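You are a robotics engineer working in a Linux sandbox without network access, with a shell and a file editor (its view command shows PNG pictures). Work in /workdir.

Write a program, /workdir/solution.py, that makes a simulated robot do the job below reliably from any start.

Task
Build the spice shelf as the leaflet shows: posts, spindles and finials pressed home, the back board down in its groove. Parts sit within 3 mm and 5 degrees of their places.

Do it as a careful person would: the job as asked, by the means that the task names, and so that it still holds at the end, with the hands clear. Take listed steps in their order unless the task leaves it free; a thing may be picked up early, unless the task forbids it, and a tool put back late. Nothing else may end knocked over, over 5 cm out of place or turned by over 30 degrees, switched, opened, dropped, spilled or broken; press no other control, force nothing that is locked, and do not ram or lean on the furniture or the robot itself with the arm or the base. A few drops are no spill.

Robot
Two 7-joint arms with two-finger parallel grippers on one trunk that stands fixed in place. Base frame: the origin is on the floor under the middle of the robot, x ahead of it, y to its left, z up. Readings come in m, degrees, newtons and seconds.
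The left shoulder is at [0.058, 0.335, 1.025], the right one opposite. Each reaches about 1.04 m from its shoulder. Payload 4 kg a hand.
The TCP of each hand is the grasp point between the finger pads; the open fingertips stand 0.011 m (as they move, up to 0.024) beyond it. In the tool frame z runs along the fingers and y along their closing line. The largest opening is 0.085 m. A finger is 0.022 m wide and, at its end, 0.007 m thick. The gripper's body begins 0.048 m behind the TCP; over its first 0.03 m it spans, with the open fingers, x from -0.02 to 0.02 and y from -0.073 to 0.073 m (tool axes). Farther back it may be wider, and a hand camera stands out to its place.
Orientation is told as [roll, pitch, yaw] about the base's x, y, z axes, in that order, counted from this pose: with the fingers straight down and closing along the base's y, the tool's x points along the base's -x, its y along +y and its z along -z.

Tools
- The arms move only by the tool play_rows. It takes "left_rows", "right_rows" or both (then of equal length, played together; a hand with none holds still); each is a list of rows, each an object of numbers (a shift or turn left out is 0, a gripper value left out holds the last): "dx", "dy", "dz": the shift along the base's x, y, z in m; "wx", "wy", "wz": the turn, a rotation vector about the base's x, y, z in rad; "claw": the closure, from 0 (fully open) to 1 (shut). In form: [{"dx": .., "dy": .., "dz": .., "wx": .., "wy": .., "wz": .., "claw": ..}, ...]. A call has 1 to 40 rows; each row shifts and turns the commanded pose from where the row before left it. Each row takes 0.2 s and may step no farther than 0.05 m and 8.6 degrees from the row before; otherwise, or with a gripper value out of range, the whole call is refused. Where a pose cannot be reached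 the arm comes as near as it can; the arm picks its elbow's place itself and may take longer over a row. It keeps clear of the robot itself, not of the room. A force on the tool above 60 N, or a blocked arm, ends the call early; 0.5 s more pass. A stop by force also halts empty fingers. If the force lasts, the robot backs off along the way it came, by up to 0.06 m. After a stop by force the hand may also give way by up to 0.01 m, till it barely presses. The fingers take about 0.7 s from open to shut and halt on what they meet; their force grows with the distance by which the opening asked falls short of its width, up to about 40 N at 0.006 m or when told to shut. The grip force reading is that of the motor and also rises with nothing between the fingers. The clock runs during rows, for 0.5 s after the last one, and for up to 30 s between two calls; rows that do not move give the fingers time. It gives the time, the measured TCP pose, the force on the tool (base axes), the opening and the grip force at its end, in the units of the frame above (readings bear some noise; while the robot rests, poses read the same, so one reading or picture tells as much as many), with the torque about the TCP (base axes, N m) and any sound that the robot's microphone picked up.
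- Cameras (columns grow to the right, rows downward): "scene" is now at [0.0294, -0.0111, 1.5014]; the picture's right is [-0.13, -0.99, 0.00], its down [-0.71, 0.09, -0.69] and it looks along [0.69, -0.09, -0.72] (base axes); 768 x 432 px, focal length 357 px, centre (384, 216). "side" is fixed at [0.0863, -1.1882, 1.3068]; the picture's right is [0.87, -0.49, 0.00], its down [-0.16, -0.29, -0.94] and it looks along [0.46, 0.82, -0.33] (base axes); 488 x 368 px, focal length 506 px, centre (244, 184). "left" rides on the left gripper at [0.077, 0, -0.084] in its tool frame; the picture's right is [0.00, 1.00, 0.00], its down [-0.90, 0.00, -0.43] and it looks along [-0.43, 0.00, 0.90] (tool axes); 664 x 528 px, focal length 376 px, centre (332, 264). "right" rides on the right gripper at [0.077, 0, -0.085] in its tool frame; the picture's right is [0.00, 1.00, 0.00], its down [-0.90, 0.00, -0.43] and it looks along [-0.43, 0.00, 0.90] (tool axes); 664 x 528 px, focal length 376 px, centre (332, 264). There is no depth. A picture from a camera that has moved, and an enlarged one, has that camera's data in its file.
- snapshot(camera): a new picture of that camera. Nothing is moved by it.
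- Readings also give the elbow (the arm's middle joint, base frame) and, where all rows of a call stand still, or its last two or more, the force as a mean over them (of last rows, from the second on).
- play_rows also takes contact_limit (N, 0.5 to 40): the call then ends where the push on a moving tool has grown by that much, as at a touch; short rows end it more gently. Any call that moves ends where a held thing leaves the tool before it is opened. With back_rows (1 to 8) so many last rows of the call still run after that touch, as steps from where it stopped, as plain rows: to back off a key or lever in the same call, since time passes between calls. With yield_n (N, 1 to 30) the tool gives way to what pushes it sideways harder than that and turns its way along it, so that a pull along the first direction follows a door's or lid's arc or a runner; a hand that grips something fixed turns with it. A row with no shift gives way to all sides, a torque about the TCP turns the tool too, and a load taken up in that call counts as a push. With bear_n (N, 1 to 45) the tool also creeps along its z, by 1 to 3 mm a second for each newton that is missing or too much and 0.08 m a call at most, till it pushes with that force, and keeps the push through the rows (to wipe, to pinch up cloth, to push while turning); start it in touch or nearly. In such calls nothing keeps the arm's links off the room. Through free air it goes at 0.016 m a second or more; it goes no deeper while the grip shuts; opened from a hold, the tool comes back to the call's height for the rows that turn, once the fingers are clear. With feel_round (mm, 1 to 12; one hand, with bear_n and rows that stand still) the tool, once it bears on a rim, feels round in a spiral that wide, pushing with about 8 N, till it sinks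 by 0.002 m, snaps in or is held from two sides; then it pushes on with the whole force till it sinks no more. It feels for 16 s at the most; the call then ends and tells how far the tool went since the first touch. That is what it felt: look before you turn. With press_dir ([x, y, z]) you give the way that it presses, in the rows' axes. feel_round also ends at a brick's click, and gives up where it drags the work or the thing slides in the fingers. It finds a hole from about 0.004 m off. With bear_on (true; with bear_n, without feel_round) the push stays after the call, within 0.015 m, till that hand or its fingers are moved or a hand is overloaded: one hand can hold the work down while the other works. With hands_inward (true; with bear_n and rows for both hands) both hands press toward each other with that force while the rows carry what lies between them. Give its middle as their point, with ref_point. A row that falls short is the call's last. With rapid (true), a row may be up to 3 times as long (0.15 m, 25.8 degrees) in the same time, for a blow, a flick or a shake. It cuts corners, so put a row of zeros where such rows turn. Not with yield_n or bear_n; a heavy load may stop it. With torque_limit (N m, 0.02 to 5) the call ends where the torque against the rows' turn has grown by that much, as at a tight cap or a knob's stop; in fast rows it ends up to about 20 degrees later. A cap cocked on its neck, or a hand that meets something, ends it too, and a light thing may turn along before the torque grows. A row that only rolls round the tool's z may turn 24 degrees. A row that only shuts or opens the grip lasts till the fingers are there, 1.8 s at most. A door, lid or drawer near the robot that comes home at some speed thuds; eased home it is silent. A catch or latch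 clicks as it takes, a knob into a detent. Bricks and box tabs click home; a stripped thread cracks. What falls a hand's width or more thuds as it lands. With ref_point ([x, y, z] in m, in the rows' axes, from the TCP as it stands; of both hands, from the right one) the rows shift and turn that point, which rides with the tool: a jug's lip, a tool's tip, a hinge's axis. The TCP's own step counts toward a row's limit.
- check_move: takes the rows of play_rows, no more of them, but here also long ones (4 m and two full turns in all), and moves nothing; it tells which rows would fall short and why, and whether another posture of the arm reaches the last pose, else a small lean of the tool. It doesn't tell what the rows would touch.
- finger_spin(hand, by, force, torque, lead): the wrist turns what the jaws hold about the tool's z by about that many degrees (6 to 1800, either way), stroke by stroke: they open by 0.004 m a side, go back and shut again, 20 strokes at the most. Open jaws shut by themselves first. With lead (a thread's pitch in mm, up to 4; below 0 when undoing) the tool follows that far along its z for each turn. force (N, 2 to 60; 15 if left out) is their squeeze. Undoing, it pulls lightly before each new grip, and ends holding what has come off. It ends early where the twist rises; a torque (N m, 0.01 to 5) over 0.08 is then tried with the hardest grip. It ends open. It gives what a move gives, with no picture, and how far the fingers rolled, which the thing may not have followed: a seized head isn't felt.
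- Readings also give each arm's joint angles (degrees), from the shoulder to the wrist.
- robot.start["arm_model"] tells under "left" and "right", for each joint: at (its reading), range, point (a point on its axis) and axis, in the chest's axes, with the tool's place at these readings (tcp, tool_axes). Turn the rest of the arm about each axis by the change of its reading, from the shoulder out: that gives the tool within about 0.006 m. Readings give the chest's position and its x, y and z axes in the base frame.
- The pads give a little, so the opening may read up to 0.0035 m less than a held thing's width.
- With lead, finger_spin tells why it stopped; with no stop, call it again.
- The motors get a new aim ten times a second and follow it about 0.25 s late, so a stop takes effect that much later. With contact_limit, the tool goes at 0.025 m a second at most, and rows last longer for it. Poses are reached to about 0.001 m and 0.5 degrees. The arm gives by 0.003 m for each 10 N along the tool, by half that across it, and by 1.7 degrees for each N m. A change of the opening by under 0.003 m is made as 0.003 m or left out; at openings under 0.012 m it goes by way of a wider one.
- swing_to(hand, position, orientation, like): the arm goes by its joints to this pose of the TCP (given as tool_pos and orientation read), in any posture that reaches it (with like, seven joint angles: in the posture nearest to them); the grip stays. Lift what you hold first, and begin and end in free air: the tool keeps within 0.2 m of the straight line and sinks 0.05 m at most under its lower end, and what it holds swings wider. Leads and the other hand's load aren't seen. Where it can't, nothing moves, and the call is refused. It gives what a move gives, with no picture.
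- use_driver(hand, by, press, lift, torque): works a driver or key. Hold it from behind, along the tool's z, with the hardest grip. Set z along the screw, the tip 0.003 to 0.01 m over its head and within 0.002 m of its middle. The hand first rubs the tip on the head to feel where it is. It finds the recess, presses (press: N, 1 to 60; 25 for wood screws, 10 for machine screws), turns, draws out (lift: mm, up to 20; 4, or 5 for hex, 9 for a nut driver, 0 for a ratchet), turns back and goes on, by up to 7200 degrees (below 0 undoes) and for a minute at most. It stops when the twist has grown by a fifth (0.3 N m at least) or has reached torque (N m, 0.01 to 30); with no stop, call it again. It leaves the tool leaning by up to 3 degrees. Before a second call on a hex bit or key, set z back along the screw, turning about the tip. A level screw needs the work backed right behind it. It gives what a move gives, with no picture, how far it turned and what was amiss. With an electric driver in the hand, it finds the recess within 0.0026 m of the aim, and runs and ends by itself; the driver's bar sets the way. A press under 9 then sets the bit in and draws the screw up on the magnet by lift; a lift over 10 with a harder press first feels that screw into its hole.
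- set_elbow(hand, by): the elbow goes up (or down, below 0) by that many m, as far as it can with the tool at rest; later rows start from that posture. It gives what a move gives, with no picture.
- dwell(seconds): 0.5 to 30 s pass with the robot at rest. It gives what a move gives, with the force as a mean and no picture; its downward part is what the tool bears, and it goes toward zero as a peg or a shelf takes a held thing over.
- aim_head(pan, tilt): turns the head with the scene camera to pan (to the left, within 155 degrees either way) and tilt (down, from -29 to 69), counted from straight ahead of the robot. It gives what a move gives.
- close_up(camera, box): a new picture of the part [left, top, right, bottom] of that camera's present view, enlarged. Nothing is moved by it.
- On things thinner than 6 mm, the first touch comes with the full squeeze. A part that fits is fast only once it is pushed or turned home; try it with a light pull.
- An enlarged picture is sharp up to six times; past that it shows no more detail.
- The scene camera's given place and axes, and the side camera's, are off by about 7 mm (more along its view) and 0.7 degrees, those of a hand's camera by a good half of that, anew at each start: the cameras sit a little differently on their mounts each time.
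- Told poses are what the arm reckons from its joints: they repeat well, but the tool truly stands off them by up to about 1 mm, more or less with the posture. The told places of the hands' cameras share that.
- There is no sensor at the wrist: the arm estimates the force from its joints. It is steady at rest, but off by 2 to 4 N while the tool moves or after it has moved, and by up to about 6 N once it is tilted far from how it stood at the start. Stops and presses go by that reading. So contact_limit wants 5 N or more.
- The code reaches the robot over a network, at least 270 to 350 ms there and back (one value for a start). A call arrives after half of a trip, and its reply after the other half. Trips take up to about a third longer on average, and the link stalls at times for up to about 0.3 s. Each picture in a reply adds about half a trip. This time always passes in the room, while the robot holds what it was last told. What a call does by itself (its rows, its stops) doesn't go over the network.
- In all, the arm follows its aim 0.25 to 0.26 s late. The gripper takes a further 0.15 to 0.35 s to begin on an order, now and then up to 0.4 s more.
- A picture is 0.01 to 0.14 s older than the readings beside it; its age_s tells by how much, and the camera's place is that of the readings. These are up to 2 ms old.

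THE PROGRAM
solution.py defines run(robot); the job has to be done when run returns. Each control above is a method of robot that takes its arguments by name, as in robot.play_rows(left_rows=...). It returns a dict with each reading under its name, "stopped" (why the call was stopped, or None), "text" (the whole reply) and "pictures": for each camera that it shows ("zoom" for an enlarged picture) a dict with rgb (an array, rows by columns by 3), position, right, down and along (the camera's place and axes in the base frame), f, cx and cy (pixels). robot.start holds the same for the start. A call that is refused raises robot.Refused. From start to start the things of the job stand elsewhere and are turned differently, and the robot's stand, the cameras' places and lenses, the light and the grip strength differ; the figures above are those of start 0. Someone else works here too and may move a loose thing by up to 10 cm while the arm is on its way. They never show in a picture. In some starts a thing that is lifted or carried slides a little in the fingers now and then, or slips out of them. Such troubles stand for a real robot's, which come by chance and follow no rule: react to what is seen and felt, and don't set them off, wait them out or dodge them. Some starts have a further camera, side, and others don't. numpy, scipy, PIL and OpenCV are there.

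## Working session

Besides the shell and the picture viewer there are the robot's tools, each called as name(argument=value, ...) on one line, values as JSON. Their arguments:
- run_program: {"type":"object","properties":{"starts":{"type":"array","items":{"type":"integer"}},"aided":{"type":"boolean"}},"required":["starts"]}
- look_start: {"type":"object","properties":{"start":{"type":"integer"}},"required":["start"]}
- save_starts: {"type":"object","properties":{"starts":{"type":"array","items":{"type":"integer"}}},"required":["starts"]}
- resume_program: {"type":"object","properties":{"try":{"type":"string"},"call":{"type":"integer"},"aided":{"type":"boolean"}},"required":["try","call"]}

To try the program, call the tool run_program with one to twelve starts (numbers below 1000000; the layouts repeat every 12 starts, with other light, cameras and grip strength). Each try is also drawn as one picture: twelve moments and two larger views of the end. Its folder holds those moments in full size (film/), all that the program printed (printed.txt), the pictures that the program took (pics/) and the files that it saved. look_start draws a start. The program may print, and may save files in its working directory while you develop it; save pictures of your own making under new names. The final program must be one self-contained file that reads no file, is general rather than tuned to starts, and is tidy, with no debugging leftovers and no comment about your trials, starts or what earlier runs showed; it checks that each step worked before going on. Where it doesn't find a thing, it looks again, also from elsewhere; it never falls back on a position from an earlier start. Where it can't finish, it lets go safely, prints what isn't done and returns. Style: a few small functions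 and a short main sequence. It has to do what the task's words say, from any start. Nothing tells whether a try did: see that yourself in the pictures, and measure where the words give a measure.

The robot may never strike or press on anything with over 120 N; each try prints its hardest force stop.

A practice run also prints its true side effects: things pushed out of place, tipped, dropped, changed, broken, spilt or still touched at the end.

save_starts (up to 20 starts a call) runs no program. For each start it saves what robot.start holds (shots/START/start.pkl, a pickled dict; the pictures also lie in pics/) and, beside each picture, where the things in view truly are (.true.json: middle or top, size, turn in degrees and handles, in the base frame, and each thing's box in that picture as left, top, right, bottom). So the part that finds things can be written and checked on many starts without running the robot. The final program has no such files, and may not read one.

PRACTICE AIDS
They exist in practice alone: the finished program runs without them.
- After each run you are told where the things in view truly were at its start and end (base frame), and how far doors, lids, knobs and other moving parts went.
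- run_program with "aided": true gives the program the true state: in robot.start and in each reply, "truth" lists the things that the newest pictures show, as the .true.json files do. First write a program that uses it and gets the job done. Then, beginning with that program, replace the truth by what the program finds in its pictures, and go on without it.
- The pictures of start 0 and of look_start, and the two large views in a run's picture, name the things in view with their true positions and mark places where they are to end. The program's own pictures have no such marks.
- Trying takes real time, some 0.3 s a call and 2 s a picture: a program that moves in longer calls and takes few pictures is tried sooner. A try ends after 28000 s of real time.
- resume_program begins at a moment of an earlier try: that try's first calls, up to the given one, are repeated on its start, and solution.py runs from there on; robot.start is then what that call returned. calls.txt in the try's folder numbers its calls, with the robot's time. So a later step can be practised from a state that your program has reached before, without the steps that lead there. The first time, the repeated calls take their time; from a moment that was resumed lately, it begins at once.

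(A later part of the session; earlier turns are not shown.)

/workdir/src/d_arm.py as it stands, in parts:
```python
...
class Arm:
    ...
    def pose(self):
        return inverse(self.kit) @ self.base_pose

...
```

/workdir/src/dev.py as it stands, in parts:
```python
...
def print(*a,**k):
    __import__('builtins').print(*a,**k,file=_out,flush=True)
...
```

```bash
cd /workdir && cat > lg.sh <<'E'
#!/bin/bash
# compact log; $2 = first line, $3 = last
grep -v -e '^      ' -e '^    grip' -e '^    view' -e swing -e '^kit' -e FOUND -e inhand -e '^   pick' $1/log.txt | awk '(!/adjust/) && (!/^    play/ || (/stopped|reach|DROP|pop|thud|crack/ && !/as much as was asked/))' | python3 -c "
import sys,re
out=[]
for l in sys.stdin:
    l=re.sub(r'; the commanded pose.*|\((right|left) hand\)| q \[[^]]*\]| off \[[^]]*\] \[[^]]*\]|the (left|right) tool went since the first touch:|stopped in row \d+ :','',l.strip())
    l=re.sub(r'(\d)\.(?=[ \]])',r'\1',l);l=re.sub(r'\[ +','[',re.sub(r' +',' ',l)).replace(' ]',']')
    n=[abs(float(x)) for x in re.findall(r'-?\d+\.?\d*',l)]
    if l.startswith('shift') and max(n)<2.5 or l.startswith('follow') and max(n)<1.5 or l.startswith('holes') and n[0]>0 or l.startswith('took') or l.startswith('touch') and max(n)<3: continue
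    if l.startswith('pressed') and 'True' in l: l='SNAP'
    l=re.sub(r'^PLAN (\w)\w*( board)? (\w)\w* (\w+) w\d+ cost (\S+) part',r'\n\1\3 \4 \5',l).replace(' [0 0 1]','').replace('direct ','').replace('it sank and bears again, or is held from two sides','sank')
    l=re.sub(r'play DROPPED . (t \S+ p \[[^]]*\]).*?(left the tool)?$',r'DROP \1 \2',l)
    out.append(l[:200])
L=';'.join(out).replace(';\n','\n').split('\n')
a=sys.argv[1:];print('\n'.join(L[int(a[0]) if a else 0:int(a[1]) if len(a)>1 else None]))
" $2 $3
E
for r in 123 126; do echo == $r; ./lg.sh runs/016_start$r; done
```

```text
== 123

pr relay 6.6 [53 -229 -8] [1 -0.03 0]
pr relay 6.7 [53 -229 -8] [1 -0.02 0];SEEN 9 post False [58 -229 -8] err [70 -25 -1] 0;SEEN 10 post False [58 -229 -8] err [70 -25 -1] 0
pr relay 7.6 [-17 -204 -8] [1 -0.08 0]
pr 3.1 [-80 -300 -8] [0.01 -1 0];shift [-10.8 -0.5 0] [0 -0 0.5]
pr 3.1 [-91 -300 -8] [0.02 -1 0];INJECT post [-112 -125 37];DROP t 147.0 p [-99.4 -164.1 62.6] 
pr 5.5 [-92 -174 -8] [-0 -1 0];INJECT post [-56 52 19];DROP t 178.7 p [-59.9 20.3 74.8] ;SEEN 19 post None [73 -359 -8] err [-3 1 -1] 0
pr relay 6.6 [69 -362 -8] [0.78 0.62 0];shift [2.5 -1.5 0] [0 -0 0.2]
pr 3.2 [-70 -370 -8] [0.11 0.99 -0];INJECT post [-38 162 19];DROP t 247.3 p [-51.7 151.1 63.7] 
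pl DRAG 1.2 [-85 163 -8] [0.23 0.97 0]
pl DRAG 1.0 [-82 162 -8] [0.23 0.97 0]
pl DRAG 0.9 [-77 160 -8] [0.23 0.97 0]
pl relay 10.4 [-80 159 -8] [0.21 0.98 0]
pl 3.4 [-100 190 -8] [-0.22 0.97 -0];shift [0.1 -1.6 0] [2.3 -9.7 1];SNAP;Stopped: no post can be gripped. Not done: the corner posts, the spindles, the rail, the finials.
== 126

pr relay 10.8 [120 -200 -8] [0.9 -0.44 0]
pr 3.1 [-80 -300 -8] [-0.09 1 -0];shift [0.2 -1.2 0] [-1 10 1];follow [1.7 -0.1] 0.1;INJECT post [-104 107 20];touch [0.3 0.6 14.5];feel r t 132.7 p [-52.3 150.7 47.3] F [0.8 -0.8 8.8] w 18.8 [-0.0001, 0.0003, -0.0028];INJECT post [-104 104 12];DROP t 137.1 p [-118.5 92 57.7] ;holes 0;holes 0;SEEN 13 post None [46 -382 -8] err [9 33 -1] 0;holes 0;holes 0;SEEN 14 post None [46 -382 -8] err [9 33 -1] 0;holes 0;holes 0;SEEN 15 post None [46 -382 -8] err [9 33 -1] 0;holes 0;holes 0;SEEN 16 post None [46 -382 -8] err [9 33 -0] 0;SEEN 16 post None [-149 70 -12] err [-75 -63 -42] 74
pr relay 11.9 [-151 66 -13] [0.36 0.89 0.27];SEEN 17 post False [-149 70 -12] err [-77 -64 -43] 74;SEEN 18 post False [-149 70 -12] err [-77 -64 -43] 74;holes 0;holes 0;SEEN 19 post None [46 -382 -8] err [9 33 -1] 0;SEEN 19 post None [-138 -30 -8] err [-66 -164 -39] 90
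pr relay 10.0 [-138 -24 -8] [0.03 -1 0];SEEN 20 post False [-138 -30 -8] err [-66 -164 -39] 90;SEEN 21 post False [-138 -30 -8] err [-66 -164 -39] 90;holes 0;holes 0;SEEN 22 post None [46 -382 -8] err [9 33 -1] 0;holes 0;holes 0;SEEN 23 post None [46 -382 -8] err [9 33 -1] 0;holes 0;holes 0;SEEN 24 post None [46 -382 -8] err [9 33 -1] 0;holes 0;holes 0;SEEN 25 post None [46 -382 -8] err [9 33 -1] 0;holes 0;holes 0;SEEN 26 post None [46 -382 -8] err [9 33 -1] 0
pr relay 7.9 [41 -383 -8] [0.99 0.16 0];SEEN 27 post False [46 -382 -8] err [9 33 -1] 0;SEEN 28 post False [46 -382 -8] err [9 33 -1] 0;holes 0;holes 0;holes 0;holes 0;holes 0;holes 0;holes 0;holes 0;holes 0;holes 0;holes 0;holes 0;holes 0;holes 0;holes 0;holes 0;holes 0;holes 0;holes 0;holes 0;SEEN 38 post None [-142 103 -8] err [-69 -31 -38] 90
pr relay 7.9 [-142 108 -8] [0.04 -1 0];SEEN 39 post False [-142 103 -8] err [-70 -32 -39] 90;SEEN 40 post False [-142 103 -8] err [-70 -32 -39] 90;holes 0;holes 0;holes 0;holes 0;holes 0;holes 0;holes 0;holes 0;holes 0;holes 0;holes 0;holes 0;SEEN 46 post None [-142 103 -8] err [-69 -30 -38] 90
pr relay 7.9 [-142 109 -8] [0.05 -1 0];SEEN 47 post False [-142 103 -8] err [-70 -31 -39] 90;SEEN 48 post False [-142 103 -8] err [-70 -31 -39] 90;holes 0;holes 0;holes 0;holes 0;holes 0;holes 0;holes 0;holes 0;SEEN 52 post None [-148 70 -11] err [-74 -64 -41] 73
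pr DRAG 0.6 [-150 65 -13] [0.36 0.89 0.29];SEEN 53 post False [-148 70 -11] err [-76 -65 -42] 73;SEEN 54 post False [-148 70 -11] err [-76 -65 -42] 73;holes 0;holes 0;SEEN 55 post None [-138 -29 -8] err [-66 -164 -39] 90
pr relay 10.0 [-138 -24 -8] [0.03 -1 0];SEEN 56 post False [-138 -29 -8] err [-66 -164 -39] 90;SEEN 57 post False [-138 -29 -8] err [-66 -164 -39] 90;holes 0;holes 0;holes 0;holes 0;holes 0;holes 0;holes 0;holes 0;holes 0;holes 0;holes 0;holes 0;holes 0;holes 0;holes 0;holes 0;SEEN 65 post None [-147 56 -14] err [-73 -77 -45] 108
pr relay 6.5 [32 -417 -8] [0.98 0.2 0]
pr 3.2 [-70 -370 -8] [0.03 1 -0];shift [-6.9 -0.3 0] [-0 -0 -0.6]
pr 3.1 [-77 -370 -8] [0.04 1 0]
pr 3.1 [-77 -370 -8] [0.04 1 0];INJECT post [-96 -109 26];DROP t 585.8 p [-100.8 -91.2 70.2] ;holes 0;holes 0;SEEN 71 post None [-147 56 -14] err [-75 -78 -46] 108;holes 0;holes 0;SEEN 72 post None [-147 56 -14] err [-75 -78 -46] 108;holes 0;holes 0;SEEN 73 post None [-147 56 -14] err [-75 -78 -46] 108;holes 0;holes 0;SEEN 74 post None [-147 56 -14] err [-75 -78 -46] 108;holes 0;holes 0;SEEN 75 post None [-147 56 -14] err [-75 -78 -46] 108;holes 0;holes 0;SEEN 76 post None [-147 56 -14] err [-75 -78 -46] 108;holes 0;holes 0;SEEN 77 post None [-147 56 -14] err [-75 -78 -46] 108;holes 0;holes 0;SEEN 78 post None [-147 56 -14] err [-75 -78 -46] 108;holes 0;holes 0;SEEN 79 post None [-147 56 -14] err [-73 -77 -45] 108;holes 0;holes 0;SEEN 80 post None [-147 56 -14] err [-73 -77 -45] 108;Stopped: no post can be gripped. Not done: the corner posts, the spindles, the rail, the finials.
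```

```bash
cd /workdir && for r in 127 131; do echo == $r; ./lg.sh runs/016_start$r | cut -c1-420; done; echo; sed -n '/^PLAN/,$p' runs/016_start123/log.txt | head -16 | sed -e 's/ q \[[^]]*\]//' -e 's/ off \[[^]]*\] \[[^]]*\]//' -e 's/  */ /g' | cut -c1-150;  grep 'q post' runs/016_start123/log.txt | awk '$NF>0.28 && $(NF-1)>0.28' | tail -12 | sed 's/  */ /g'
```

```text
== 127

pl relay 7.8 [105 -245 -8] [-0.64 -0.77 0];SEEN 5 post False [101 -249 -8] err [0 67 0] 0;SEEN 6 post False [101 -249 -8] err [0 67 0] 0;SEEN 7 post None [76 -389 -8] err [10 2 0] 0
pl DRAG 1.2 [104 -312 -8] [-0.62 -0.79 0];holes 0;holes 0;SEEN 9 post None [76 -389 -8] err [10 2 0] 0
pl relay 8.2 [115 -316 -8] [-0.61 -0.79 0];INJECT post [-48 -296 17];DROP t 95.0 p [-85.2 -303.8 27.1] ;holes 0;holes 0;SEEN 11 post None [76 -389 -8] err [10 2 0] 0
pl 3.0 [-62 -310 -8] [-0.99 -0.17 0];INJECT post [-30 -80 25];DROP t 124.4 p [-62.3 -88.6 67.6] ;SEEN 14 post None [76 -389 -8] err [10 2 0] 0;SEEN 14 post None [-84 -127 -1] err [0 -2 -9] 27
pl relay 6.5 [-79 -127 1] [-0.94 -0.02 -0.35];SEEN 15 post False [-84 -127 -1] err [0 -2 -9] 27;SEEN 16 post True [-82 -126 -0] err [1 -0 -8] 27
pl relay 6.5 [-78 -126 1] [-0.93 0.05 -0.36];shift [0.9 1.1 0.2] [-0 -0.3 -4.1];INJECT post [96 178 33];DROP t 168.8 p [99.7 212.5 49.9] ;SEEN 18 post None [76 -389 -8] err [10 2 0] 0
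pl 3.2 [99 220 -8] [0.11 0.99 0];INJECT post [-48 173 17];DROP t 201.9 p [-37.8 161.6 67.9] ;SEEN 21 post None [76 -389 -8] err [10 2 0] 0
pl relay 7.6 [-68 209 -8] [-0.74 0.67 0]
pl 3.2 [100 210 -8] [0.11 0.99 0];INJECT post [55 169 33];DROP t 249.3 p [61.3 208.7 67.4] ;SEEN 25 post None [76 -389 -8] err [10 2 0] 0
pl relay 6.5 [67 203 -8] [0.05 1 0]
pl 3.2 [100 210 -8] [0.11 0.99 -0];SNAP
pl 3.3 [77 -394 -8] [-0.29 0.96 0];shift [-10 -3.4 0] [-0 0 -0.3]
pl 3.3 [67 -397 -8] [-0.29 0.96 0];SNAP
sl 0.6 [-40 232 16];SNAP
sl 0.6 [-40 278 16];SNAP
sl 0.6 [35 255 16];SNAP
sl 0.6 [-40 324 16];SNAP
sl 0.6 [35 301 16];SNAP
sl 0.6 [-40 370 16];SNAP
sl 0.6 [35 347 16];SNAP
rl 0.7 [-110 0 0];rail holes 7;rail holes 3;in hand [0 0 0.4] [-0.16 -0 0.18];pressed [0.4 0.1 -0.1] False
fl 1.2 [-83 -221 -7];pressed [1.1 -0.4 -4.1] False
fl 0.3 [-38 162 68];holes 0;holes 0;holes 0;SEEN 66 finial None [12 181 9] err [49 18 -61] 56
fl relay 8.7 [12 181 9] [-0.49 -0.67 0.55];SEEN 67 finial False [12 181 9] err [49 18 -61] 56;SEEN 68 finial False [12 181 9] err [49 18 -61] 56;holes 0;holes 0;holes 0;SEEN 73 finial None [11 180 10] err [48 18 -60] 53
fl relay 8.7 [11 181 10] [-0.45 -0.66 0.6];SEEN 74 finial False [11 180 10] err [48 18 -60] 53;SEEN 75 finial False [11 180 10] err [48 18 -60] 53;holes 0;holes 0;holes 0;holes 0;SEEN 80 finial None [12 182 8] err [49 19 -62] 119
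fl relay 10.0 [12 182 8] [0.53 0.7 -0.48];SEEN 81 finial False [12 182 8] err [49 19 -62] 119;SEEN 82 finial False [12 182 8] err [49 19 -62] 119;holes 0;holes 0;holes 0;holes 0;SEEN 87 finial None [12 182 9] err [49 19 -61] 121
fl relay 10.1 [12 182 9] [0.51 0.69 -0.51];SEEN 88 finial False [12 182 9] err [49 19 -61] 121;SEEN 89 finial False [12 182 9] err [49 19 -61] 121;holes 0;holes 0;holes 0;holes 0;SEEN 94 finial None [12 182 8] err [49 19 -62] 119
fl relay 10.0 [12 182 8] [0.52 0.71 -0.48];SEEN 95 finial False [12 182 8] err [49 19 -62] 119;SEEN 96 finial False [12 182 8] err [49 19 -62] 119;holes 0;holes 0;SEEN 101 finial None [12 182 9] err [49 19 -61] 121
fl relay 10.0 [12 181 9] [0.5 0.69 -0.51];SEEN 102 finial False [12 182 9] err [49 19 -61] 121;SEEN 103 finial False [12 182 9] err [49 19 -61] 121;holes 0;holes 0;SEEN 108 finial None [11 180 10] err [48 18 -60] 53
fl relay 8.7 [12 180 10] [-0.47 -0.65 0.6];SEEN 109 finial False [11 180 10] err [48 18 -60] 53;SEEN 110 finial False [11 180 10] err [48 18 -60] 53;holes 0;holes 0;holes 0;holes 0;SEEN 115 finial None [11 180 10] err [48 18 -60] 53
fl relay 8.7 [11 180 10] [-0.46 -0.66 0.6];SEEN 116 finial False [11 180 10] err [48 18 -60] 53;SEEN 117 finial False [11 180 10] err [48 18 -60] 53;holes 0;holes 0;SEEN 122 finial None [11 180 10] err [48 18 -60] 53
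fl relay 8.7 [11 181 10] [-0.47 -0.65 0.6];SEEN 123 finial False [11 180 10] err [48 18 -60] 53;SEEN 124 finial False [11 180 10] err [48 18 -60] 53;holes 0;holes 0;SEEN 129 finial None [11 181 10] err [48 18 -60] 53
fl relay 8.7 [11 181 10] [-0.43 -0.67 0.6];SEEN 130 finial False [11 181 10] err [48 18 -60] 53;SEEN 131 finial False [11 181 10] err [48 18 -60] 53;holes 0;holes 0;holes 0;holes 0;SEEN 136 finial None [12 181 9] err [50 18 -61] 121
fl relay 10.2 [12 181 9] [0.52 0.68 -0.51];SEEN 137 finial False [12 181 9] err [50 18 -61] 121;SEEN 138 finial False [12 181 9] err [50 18 -61] 121;SEEN 143 finial None [12 182 8] err [49 19 -62] 119
fl relay 10.1 [12 182 8] [0.55 0.69 -0.48];SEEN 144 finial False [12 182 8] err [49 19 -62] 119;SEEN 145 finial False [12 182 8] err [49 19 -62] 119;holes 0;holes 0;holes 0;holes 0;SEEN 150 finial None [12 181 9] err [49 18 -61] 121
fl relay 10.2 [12 181 9] [0.51 0.69 -0.51];SEEN 151 finial False [12 181 9] err [49 18 -61] 121;SEEN 152 finial False [12 181 9] err [49 18 -61] 121;holes 0;holes 0;holes 0;holes 0;SEEN 157 finial None [13 182 8] err [49 19 -62] 119
fl relay 10.0 [13 182 8] [0.55 0.69 -0.48];SEEN 158 finial False [13 182 8] err [49 19 -62] 119;SEEN 159 finial False [13 182 8] err [49 19 -62] 119;Stopped: a finial won't go in. Not done: the finials.
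== 131

pr relay 7.9 [80 -186 -8] [0.37 -0.93 0]
pr 3.2 [-70 -370 -8] [0.11 0.99 0];shift [-0.7 0.1 0] [1.1 9.9 -0.1];SNAP
pr relay 6.5 [48 -385 -8] [0.97 -0.23 0];shift [3.8 9.7 0] [-0 0 -0.1]
pr relay 6.5 [52 -376 -8] [0.97 -0.23 0]
pr 3.2 [-70 -370 -8] [0.11 0.99 0];shift [9.6 -1.8 0] [0 0 0.1]
pr 3.2 [-60 -372 -8] [0.11 0.99 0];INJECT post [-100 -295 38];DROP t 175.6 p [-91.5 -259.8 70] 
pr relay 7.9 [-94 -270 -8] [0.13 0.99 0];INJECT post [-74 -402 32];DROP t 204.8 p [-72.8 -394 49.2] 
pr 3.2 [-66 -320 -8] [-0.02 1 0];INJECT post [-91 -296 46];DROP t 235.3 p [-85.5 -255.4 70.8] 
pr 4.4 [-93 -286 -8] [0.18 0.98 0];SNAP
sr 1.2 [-40 232 16];SNAP
sr 1.3 [-40 278 16];SNAP
sl 1.3 [35 255 16];INJECT spindle [-20 106 36];DROP t 373.9 p [-20.6 106.2 76.9] 
sr 5.9 [-10 120 7] [-0.31 -0.95 0];SNAP
sl 1.2 [-40 324 16];INJECT spindle [-53 188 86];DROP t 444.8 p [-53.7 187.3 127.4] 
sl DRAG 2.4 [6 227 -11] [0.3 0.96 0]
sl DRAG 1.9 [7 227 -11] [0.28 0.96 0]
sl DRAG 1.9 [7 227 -11] [0.28 0.96 0]
sl DRAG 1.9 [7 227 -11] [0.28 0.96 0]
sl DRAG 1.9 [7 227 -11] [0.28 0.96 0]
sl DRAG 1.9 [7 227 -11] [0.28 0.96 0]
sl DRAG 1.9 [7 227 -11] [0.28 0.96 0]
sl DRAG 1.9 [7 227 -11] [0.28 0.96 0]
sl DRAG 1.9 [7 227 -11] [0.28 0.96 0]
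sl DRAG 1.9 [7 227 -11] [0.28 0.96 0]
sl DRAG 1.9 [7 227 -11] [0.28 0.96 0]
sl DRAG 1.9 [7 227 -11] [0.28 0.96 0]
sl DRAG 1.9 [7 227 -11] [0.27 0.96 0]
sl DRAG 2.0 [7 227 -11] [0.28 0.96 0];Stopped: a spindle won't go in. Not done: the spindles, the rail, the finials.

PLAN post right relay w20 cost 6.6 part [ 53. -229. -8.] [ 1. -0.03 0. ] 
 pick p[ 62 -230 11] tilt 10 az -2 cam az -2 z 0.2 | place p[ -80 -291 11] tilt 10 az 91 cam az 91 z 0.2 | hold [-44.4 0. 11.1]
 grip r t 70.8 p [ -42.6 -300.2 172.4] F [-0.5 1.2 0.6] w 31.3
 play r t 73.5 p [ 62.2 -229.5 60.3] F [ 1.9 -1.6 0.3] w 31.3
 view 8 | post [ 57 -228 -7] tilt 90
 q post [ 52.6 -229.1 -8. ] [ 1. -0.02 0. ] 0.91 0.51
 shift [-0.4 0.3 0. ] [0. 0. 0.2]
 play r t 75.7 p [ 61. -229.5 40.2] F [0.2 0. 1.1] w 31.3
 play r t 78.2 p [ 62.1 -229.3 11. ] F [ 0.3 -0.8 0.5] w 31.3
 grip r t 79.7 p [ 62.1 -229.3 11.2] F [ 0.3 -0.7 0.6] w 0.0
 grip r t 81.3 p [ 62.1 -229.3 11.2] F [ 0.3 -0.7 0.7] w 30.7
 play r t 83.2 p [ 61.8 -229.7 56.3] F [ 0.7 0.4 -0.9] w 30.7
PLAN post right relay w20 cost 6.7 part [ 53. -229. -8.] [ 1. -0.02 0. ] 
 pick p[ 62 -229 11] tilt 10 az -1 cam az -1 z 0.2 | place p[ -80 -291 11] tilt 10 az 91 cam az 91 z 0.2 | hold [-44.4 0. 11.1]
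 grip r t 86.9 p [ 61.8 -229.7 56.1] F [ 0.6 0.4 -0.7] w 30.7
 play r t 88.8 p [ 62.6 -229. 60.6] F [ 1.1 -0.5 -1.1] w 30.7
 q post [-81.6 -29.2 -8. ] [ 0.32 -0.95 0. ] 0.88 0.49
 q post [ 71.6 -363.4 -8. ] [0.78 0.62 0. ] 0.85 0.5
 q post [ -70.1 -369.5 -8. ] [0.09 1. 0. ] 0.49 0.49
 q post [-85.2 163.3 -8. ] [0.23 0.97 0. ] 0.84 0.42
 q post [-85.3 163.6 -8. ] [0.23 0.97 0. ] 0.77 0.51
 q post [-81.7 161.5 -8. ] [0.23 0.97 0. ] 0.75 0.48
 q post [-82.1 161.3 -8. ] [0.23 0.97 0. ] 0.78 0.51
 q post [-77. 159.7 -8. ] [0.23 0.97 0. ] 0.77 0.47
 q post [-77.6 159.4 -8. ] [0.23 0.97 0. ] 0.83 0.47
 q post [-80.2 159. -8. ] [0.21 0.98 0. ] 0.78 0.51
 q post [-81. 158.8 -8. ] [0.21 0.98 0. ] 0.73 0.5
 q post [-99.9 188.4 -8. ] [-0.24 0.97 0. ] 0.62 0.47
```

```bash
cd /workdir && ls && cat build.sh && wc -l src/*
```

```text
__pycache__
build.sh
cal1.py
cal2.py
chk.py
ed.py
exp1.py
exp2.py
exp3.py
exp4.py
exp5.py
exp6.py
exp7.py
exp8.py
exp9.py
handm.py
inject.py
last.sh
lay
lg.sh
lib0.py
meas.py
meas2.py
mont.py
pics
runs
shots
solution.py
src
src_v1
src_v2
src_v3
src_v3b
start0
t1.py
t2.py
t3.py
t4.py
t5.py
t6.py
t7.py
t7b.py
t8.py
t_loc.py
tcov.py
tdet.py
tl.py
tplan.py
tstat.py
vv.py
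#!/bin/bash
cd /workdir; cat src/[a-z]_*.py src/dev.py "$@" > solution.py; python3 -m py_compile solution.py
  158 src/a_base.py
  112 src/b_kit.py
  243 src/c_parts.py
  279 src/d_arm.py
   38 src/dev.py
  131 src/e_plan.py
  191 src/f_bench.py
  272 src/g_steps.py
   37 src/h_main.py
 1461 total
```

```bash
cd /workdir && cat src/a_base.py src/b_kit.py
```

```text
"""Builds the spice shelf of the leaflet: posts, spindles, rail, finials and back board.

Everything is reckoned in the kit's frame: the origin is the middle of the shelf board's top,
x points from the rail toward the back board, y along the shelf to the left and z up (metres).
"""
import contextlib
import itertools

import cv2
import numpy as np
from scipy.ndimage import gaussian_filter1d
from scipy.optimize import least_squares, minimize
from scipy.spatial.transform import Rotation

X, Y, Z = np.eye(3)


class Unfinished(Exception):
    """A step can't be done."""


class Dropped(Exception):
    """The part has left the fingers."""


# ---------------------------------------------------------------- the kit's dimensions

SHELF_HEIGHT, TRAY, TABLE = 0.77, -0.018, -0.030
HOLE_Y = np.array([-0.162, -0.12, -0.08, -0.04, 0.0, 0.04, 0.08, 0.12, 0.162])
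HOLES = np.array([[-0.038, y, 0.0] for y in HOLE_Y])
HOLE_RADII = np.where(abs(HOLE_Y) > 0.15, 0.005, 0.0032)
SHOULDER, RAIL_THICKNESS, GROOVE_DEPTH = 0.045, 0.012, 0.01
RAIL_HOLES = HOLES * Y + RAIL_THICKNESS * Z
RAIL_RADII = np.where(abs(HOLE_Y) > 0.15, 0.0045, 0.0036)
RAIL_REST, RAIL_HOME = np.array([-0.11, 0, -0.006]), np.array([-0.038, 0, SHOULDER])
BOARD_REST, BOARD_HOME = np.array([0.11, 0, TRAY]), np.array([0.0375, 0, -GROOVE_DEPTH])
SPINDLE_RESTS = np.array([(-0.04, y, -0.006) for y in (0.232, 0.278, 0.324, 0.37)]
                         + [(0.035, y, -0.006) for y in (0.255, 0.301, 0.347)])
# Boxes as x from, x to, y from, y to, top. First those that a part can lie on: the shelf, the tray, the
# table, the holders, the cleats and the blocks. Then the pegs and the room for the leaflet.
FLOORS = np.array(
    [(-0.055, 0.055, -0.18, 0.18, 0), (-0.145, 0.145, -0.42, 0.42, TRAY), (-1, 1, -1, 1, TABLE),
     (0.02, 0.05, -0.36, -0.24, -0.006), (-0.055, -0.025, 0.21, 0.392, -0.006), (0.02, 0.05, 0.233, 0.369, -0.006),
     (-0.02, 0.02, -0.194, 0.194, -0.006)]
    + [(-0.068, 0.068, y - 0.023, y + 0.023, -0.006) for y in (-0.127, 0.127)]
    + [(-0.132, -0.088, y - 0.008, y + 0.008, -0.006) for y in (-0.06, 0.06)]
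    + [(0.088, 0.132, y - 0.012, y + 0.012, 0.002) for y in (-0.12, 0.12)])
FIXTURES = np.r_[FLOORS, [(-0.045, -0.039, y - 0.003, y + 0.003, -0.009) for y in (-0.27, -0.33)],
                 [(x, 0.5, -0.33, 0.33, top) for x, top in ((0.165, 0.03), (0.185, 0.09), (0.21, 0.25))]]
RAIL_FLOOR = (-0.12, -0.1, -0.176, 0.176, 0.006)


# ---------------------------------------------------------------- geometry

def unit(v):
    return v / np.linalg.norm(v, axis=-1, keepdims=True)


def turn(rotvec):
    return Rotation.from_rotvec(rotvec).as_matrix()


def rotvec(R):
    return Rotation.from_matrix(R).as_rotvec()


def frame(R=np.eye(3), p=(0, 0, 0)):
    T = np.eye(4)
    T[:3, :3], T[:3, 3] = R, p
    return T


def inverse(T):
    return frame(T[:3, :3].T, -T[:3, :3].T @ T[:3, 3])


def apply(T, points):
    return np.asarray(points) @ T[:3, :3].T + T[:3, 3]


def shifted(T, by):
    return frame(T[:3, :3], T[:3, 3] + by)


def pivoted(T, rotation, point):
    return frame(turn(rotation), point) @ shifted(T, -point)


def heading(degrees):
    return np.array([np.cos(np.radians(degrees)), np.sin(np.radians(degrees)), 0.0])


def leaning(azimuth, tilt, roll=0.0):
    """Tool axes with the fingers leaning toward azimuth; at roll 0 the camera is on top."""
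    a, t, r = np.radians([azimuth, tilt, roll])
    return turn(a * Z) @ turn(-t * Y) @ np.diag([1.0, -1, -1]) @ turn(r * Z)


def corners(x0, x1, y0, y1, z0, z1):
    return np.array(list(itertools.product((x0, x1), (y0, y1), (z0, z1))))


def floor_under(points, floors=FLOORS):
    x0, x1, y0, y1, top = np.transpose(floors)
    x, y = points[..., :1], points[..., 1:2]
    return np.where((x0 < x) & (x < x1) & (y0 < y) & (y < y1), top, TABLE).max(-1)


OAK = np.array([corners(*box[:4] + 0.0015 * np.array([-1, 1, -1, 1]), TRAY, box[4]) for box in FLOORS if box[4] > TRAY]
               + [corners(-0.122, -0.098, -0.178, 0.178, -0.008, 0.006)])
PLAIN_OAK = np.array([corners(*box[:4] + 0.003 * np.array([1, -1, 1, -1]), box[4], box[4])
                      for box in np.r_[[(-0.055, 0.032, -0.18, 0.18, 0)], FLOORS[3:6]]])


class View:
    """A picture with its camera's pose (right, down, along, position)."""

    def __init__(self, picture, correct=lambda T: T):
        axes = np.stack([picture["right"], picture["down"], picture["along"]], 1)
        self.told = frame(Rotation.from_matrix(axes).as_matrix(), picture["position"])
        self.pose = correct(self.told)
        self.f, self.centre = picture["f"], np.array([picture["cx"], picture["cy"]])
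        self.rgb = np.asarray(picture["rgb"], np.float32)
        self.size = np.array(self.rgb.shape[1::-1])

    @property
    def eye(self):
        return self.pose[:3, 3]

    def project(self, points, pose=None):
        q = apply(inverse(self.pose if pose is None else pose), points)
        return self.centre + self.f * q[..., :2] / np.maximum(q[..., 2:], 1e-3)

    def shows(self, points, border=3):
        uv = self.project(points)
        return ((uv > border) & (uv < self.size - border)).all(-1)

    def spot(self, pixel, height):
        """The point at a height that a pixel shows."""
        ray = self.pose[:3, :3] @ np.r_[(pixel - self.centre) / self.f, 1]
        return self.eye + ray * (height - self.eye[2]) / ray[2]

    def sample(self, uv, image=None):
        uv = np.asarray(uv, np.float32) - 0.5
        return cv2.remap(self.rgb if image is None else image, uv[..., 0], uv[..., 1],
                         cv2.INTER_LINEAR, borderMode=cv2.BORDER_REPLICATE)


def grid(low, high, z, step):
    xs, ys = (np.arange(a, b, step) for a, b in zip(low, high))
    return np.stack(np.broadcast_arrays(xs[:, None], ys[None], z), -1)


def tints(rgb):
    """Brightness, redness and yellowness on a log scale: light and colour cast only shift them."""
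    r, g, b = np.moveaxis(np.log(rgb + 6.0), -1, 0)
    return np.stack([(r + g) / 2, r - g, g - b], -1).astype(np.float32)


# ---------------------------------------------------------------- finding the kit

def kit_template(points):
    """Redness and yellowness of the kit at points of its plane, seen from the robot's side."""
    x, y = points[..., 0], abs(points[..., 1])
    tint = np.zeros(x.shape + (2,), np.float32)
    tint[(abs(x + 0.015) < 0.143) & (y < 0.412)] = 0.21, 0.29
    tint[(abs(x + 0.007) < 0.062) & (y < 0.18)] = 0.31, 0.23
    tint[(abs(x + 0.11) < 0.014) & (y < 0.176)] = 0.31, 0.23
    tint[(x > 0.095) & (x < 0.19 - 1.2 * y ** 2) & (y < 0.17)] = -0.05, 0.33
    return tint


def match_kit(view, height):
    """The kit's pose that fits a head picture (base frame) best, and how well it fits."""
    step, best = 0.005, (-1.0, None)
    floor = grid((-0.4, -1.4), (1.5, 1.4), height, step)
    seen = view.sample(view.project(floor), tints(view.rgb))[..., 1:].copy()
    seen[~view.shows(floor)] = 0
    around = grid((-0.52, -0.52), (0.52, 0.52), 0, step)
    for yaw in np.radians(np.arange(-90, 91, 3)):
        points = around @ turn(yaw * Z)
        mask = ((abs(points[..., 0]) < 0.2) & (abs(points[..., 1]) < 0.47)).astype(np.float32)
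        model = kit_template(points)
        model = (model - model[mask > 0].mean(0)) * mask[..., None]
        sums = [cv2.matchTemplate(c, mask, cv2.TM_CCORR)
                for c in (seen[..., 0], seen[..., 1], (seen ** 2).sum(-1))]
        spread = sums[2] - (sums[0] ** 2 + sums[1] ** 2) / mask.sum()
        score = cv2.matchTemplate(seen, model, cv2.TM_CCORR) / np.sqrt(
            (model ** 2).sum() * np.maximum(spread, 0.005 * mask.sum()))
        i, j = np.unravel_index(score.argmax(), score.shape)
        if score[i, j] > best[0]:
            best = score[i, j], frame(turn(yaw * Z), floor[i, j] + (0.52, 0.52, 0))
    return best


def find_kit(robot):
    """The kit's rough pose in the base frame; the head looks round for it if need be."""
    picture = robot.start["pictures"]["scene"]
    for pan in (0, 40, -40, 0):
        score, kit = match_kit(View(picture), SHELF_HEIGHT)
        print('kit', round(score, 2), kit[:3, 3]) #dev
        if score > 0.5:
            return kit
        robot.aim_head(pan=pan, tilt=45)
        picture = robot.snapshot(camera="scene")["pictures"]["scene"]
    raise Unfinished("the kit can't be found")


def find_rim(view, centre, radius, search):
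    """The middle of the dark round hole nearest to centre, in its plane; None if it is hidden."""
    step = radius / 12
    points = centre + grid(*np.outer([-1, 1], [search + 1.6 * radius] * 2), 0, step)
    if not view.shows(centre, border=12):
        return None
    red = np.ascontiguousarray(view.rgb[..., 0])
    apart = np.hypot(*np.mgrid[-18:19, -18:19]) / 12
    inner, outer = (apart < 1) & (apart > 0.4), (apart > 1) & (apart < 1.5)
    kernel = (outer / outer.sum() - inner / inner.sum()).astype(np.float32)
    contrast = cv2.matchTemplate(np.log(view.sample(view.project(points), red) + 8), kernel, cv2.TM_CCORR)
    i, j = np.unravel_index(contrast.argmax(), contrast.shape)
    if contrast[i, j] < 0.2:
        return None
    centre = points[i + 18, j + 18]
    rays = np.array([heading(a) for a in range(0, 360, 8)])
    basis = np.c_[rays[:, :2], np.ones(len(rays))]
    radii = radius + np.linspace(-0.0013, 0.0013, 53)
    for _ in range(2):
        lines = view.sample(view.project(centre + rays[:, None] * radii[:, None]), red)
        rise = np.maximum(gaussian_filter1d(lines, 2, order=1), 0) ** 4 + 1e-9
        edge = rise @ radii / rise.sum(1)
        fit = least_squares(lambda c: basis @ c - edge * 1e3, [0, 0, radius * 1e3], loss="cauchy", f_scale=0.1)
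        centre = centre + np.r_[fit.x[:2], 0] / 1e3
    round_enough = np.percentile(abs(fit.fun), 80) < 0.2 and abs(fit.x[2] / 1e3 - radius) < 0.0007
    return centre if round_enough else None


def find_holes(view, holes, radii, search):
    """Those of the holes that a picture shows, and their pixels."""
    rims = [find_rim(view, hole, radius, search) for hole, radius in zip(holes, radii)]
    seen = [i for i, rim in enumerate(rims) if rim is not None]
    return holes[seen], view.project(np.reshape([rims[i] for i in seen], (-1, 3)))


def fit_holes(view, holes, pixels, slack):
    """The motion that lays holes onto their pixels; slack is its likely shift and turn about their middle."""
    def motion(v):
        return frame(turn(v[3:]), holes.mean(0) + v[:3]) @ frame(p=-holes.mean(0))

    def misses(v):
        return np.r_[(view.project(apply(motion(v * slack), holes)) - pixels).ravel() / 0.4, v]

    return motion(least_squares(misses, np.zeros(6), loss="soft_l1").x * slack)


def match_holes(view):
    """The shift and turn that lay the model's two rows of holes onto those in a hand picture."""
    red = np.log(view.rgb[..., 0] + 8)
    radius = view.f * 0.003 / view.eye[2]
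    spots = cv2.GaussianBlur(red, (0, 0), 1.6 * radius) - cv2.GaussianBlur(red, (0, 0), 0.7 * radius)
    spots = cv2.dilate(np.clip(spots, 0, 0.25), np.ones((5, 5), np.uint8))
    holes = np.r_[HOLES, HOLES + (-0.072, 0, 0.006)]
    best = -1.0, None
    for yaw, height in itertools.product(np.radians(np.arange(-4, 4.1, 0.5)), np.arange(-0.03, 0.031, 0.005)):
        shifts = grid((-0.06, -0.036), (0.06, 0.036), height, 0.002).reshape(-1, 1, 3)
        points = holes @ turn(yaw * Z).T + shifts
        score = (view.sample(view.project(points), spots) * view.shows(points)).sum(1)
        if score.max() > best[0]:
            best = score.max(), frame(turn(yaw * Z), shifts[score.argmax(), 0])
    return best[1]
```

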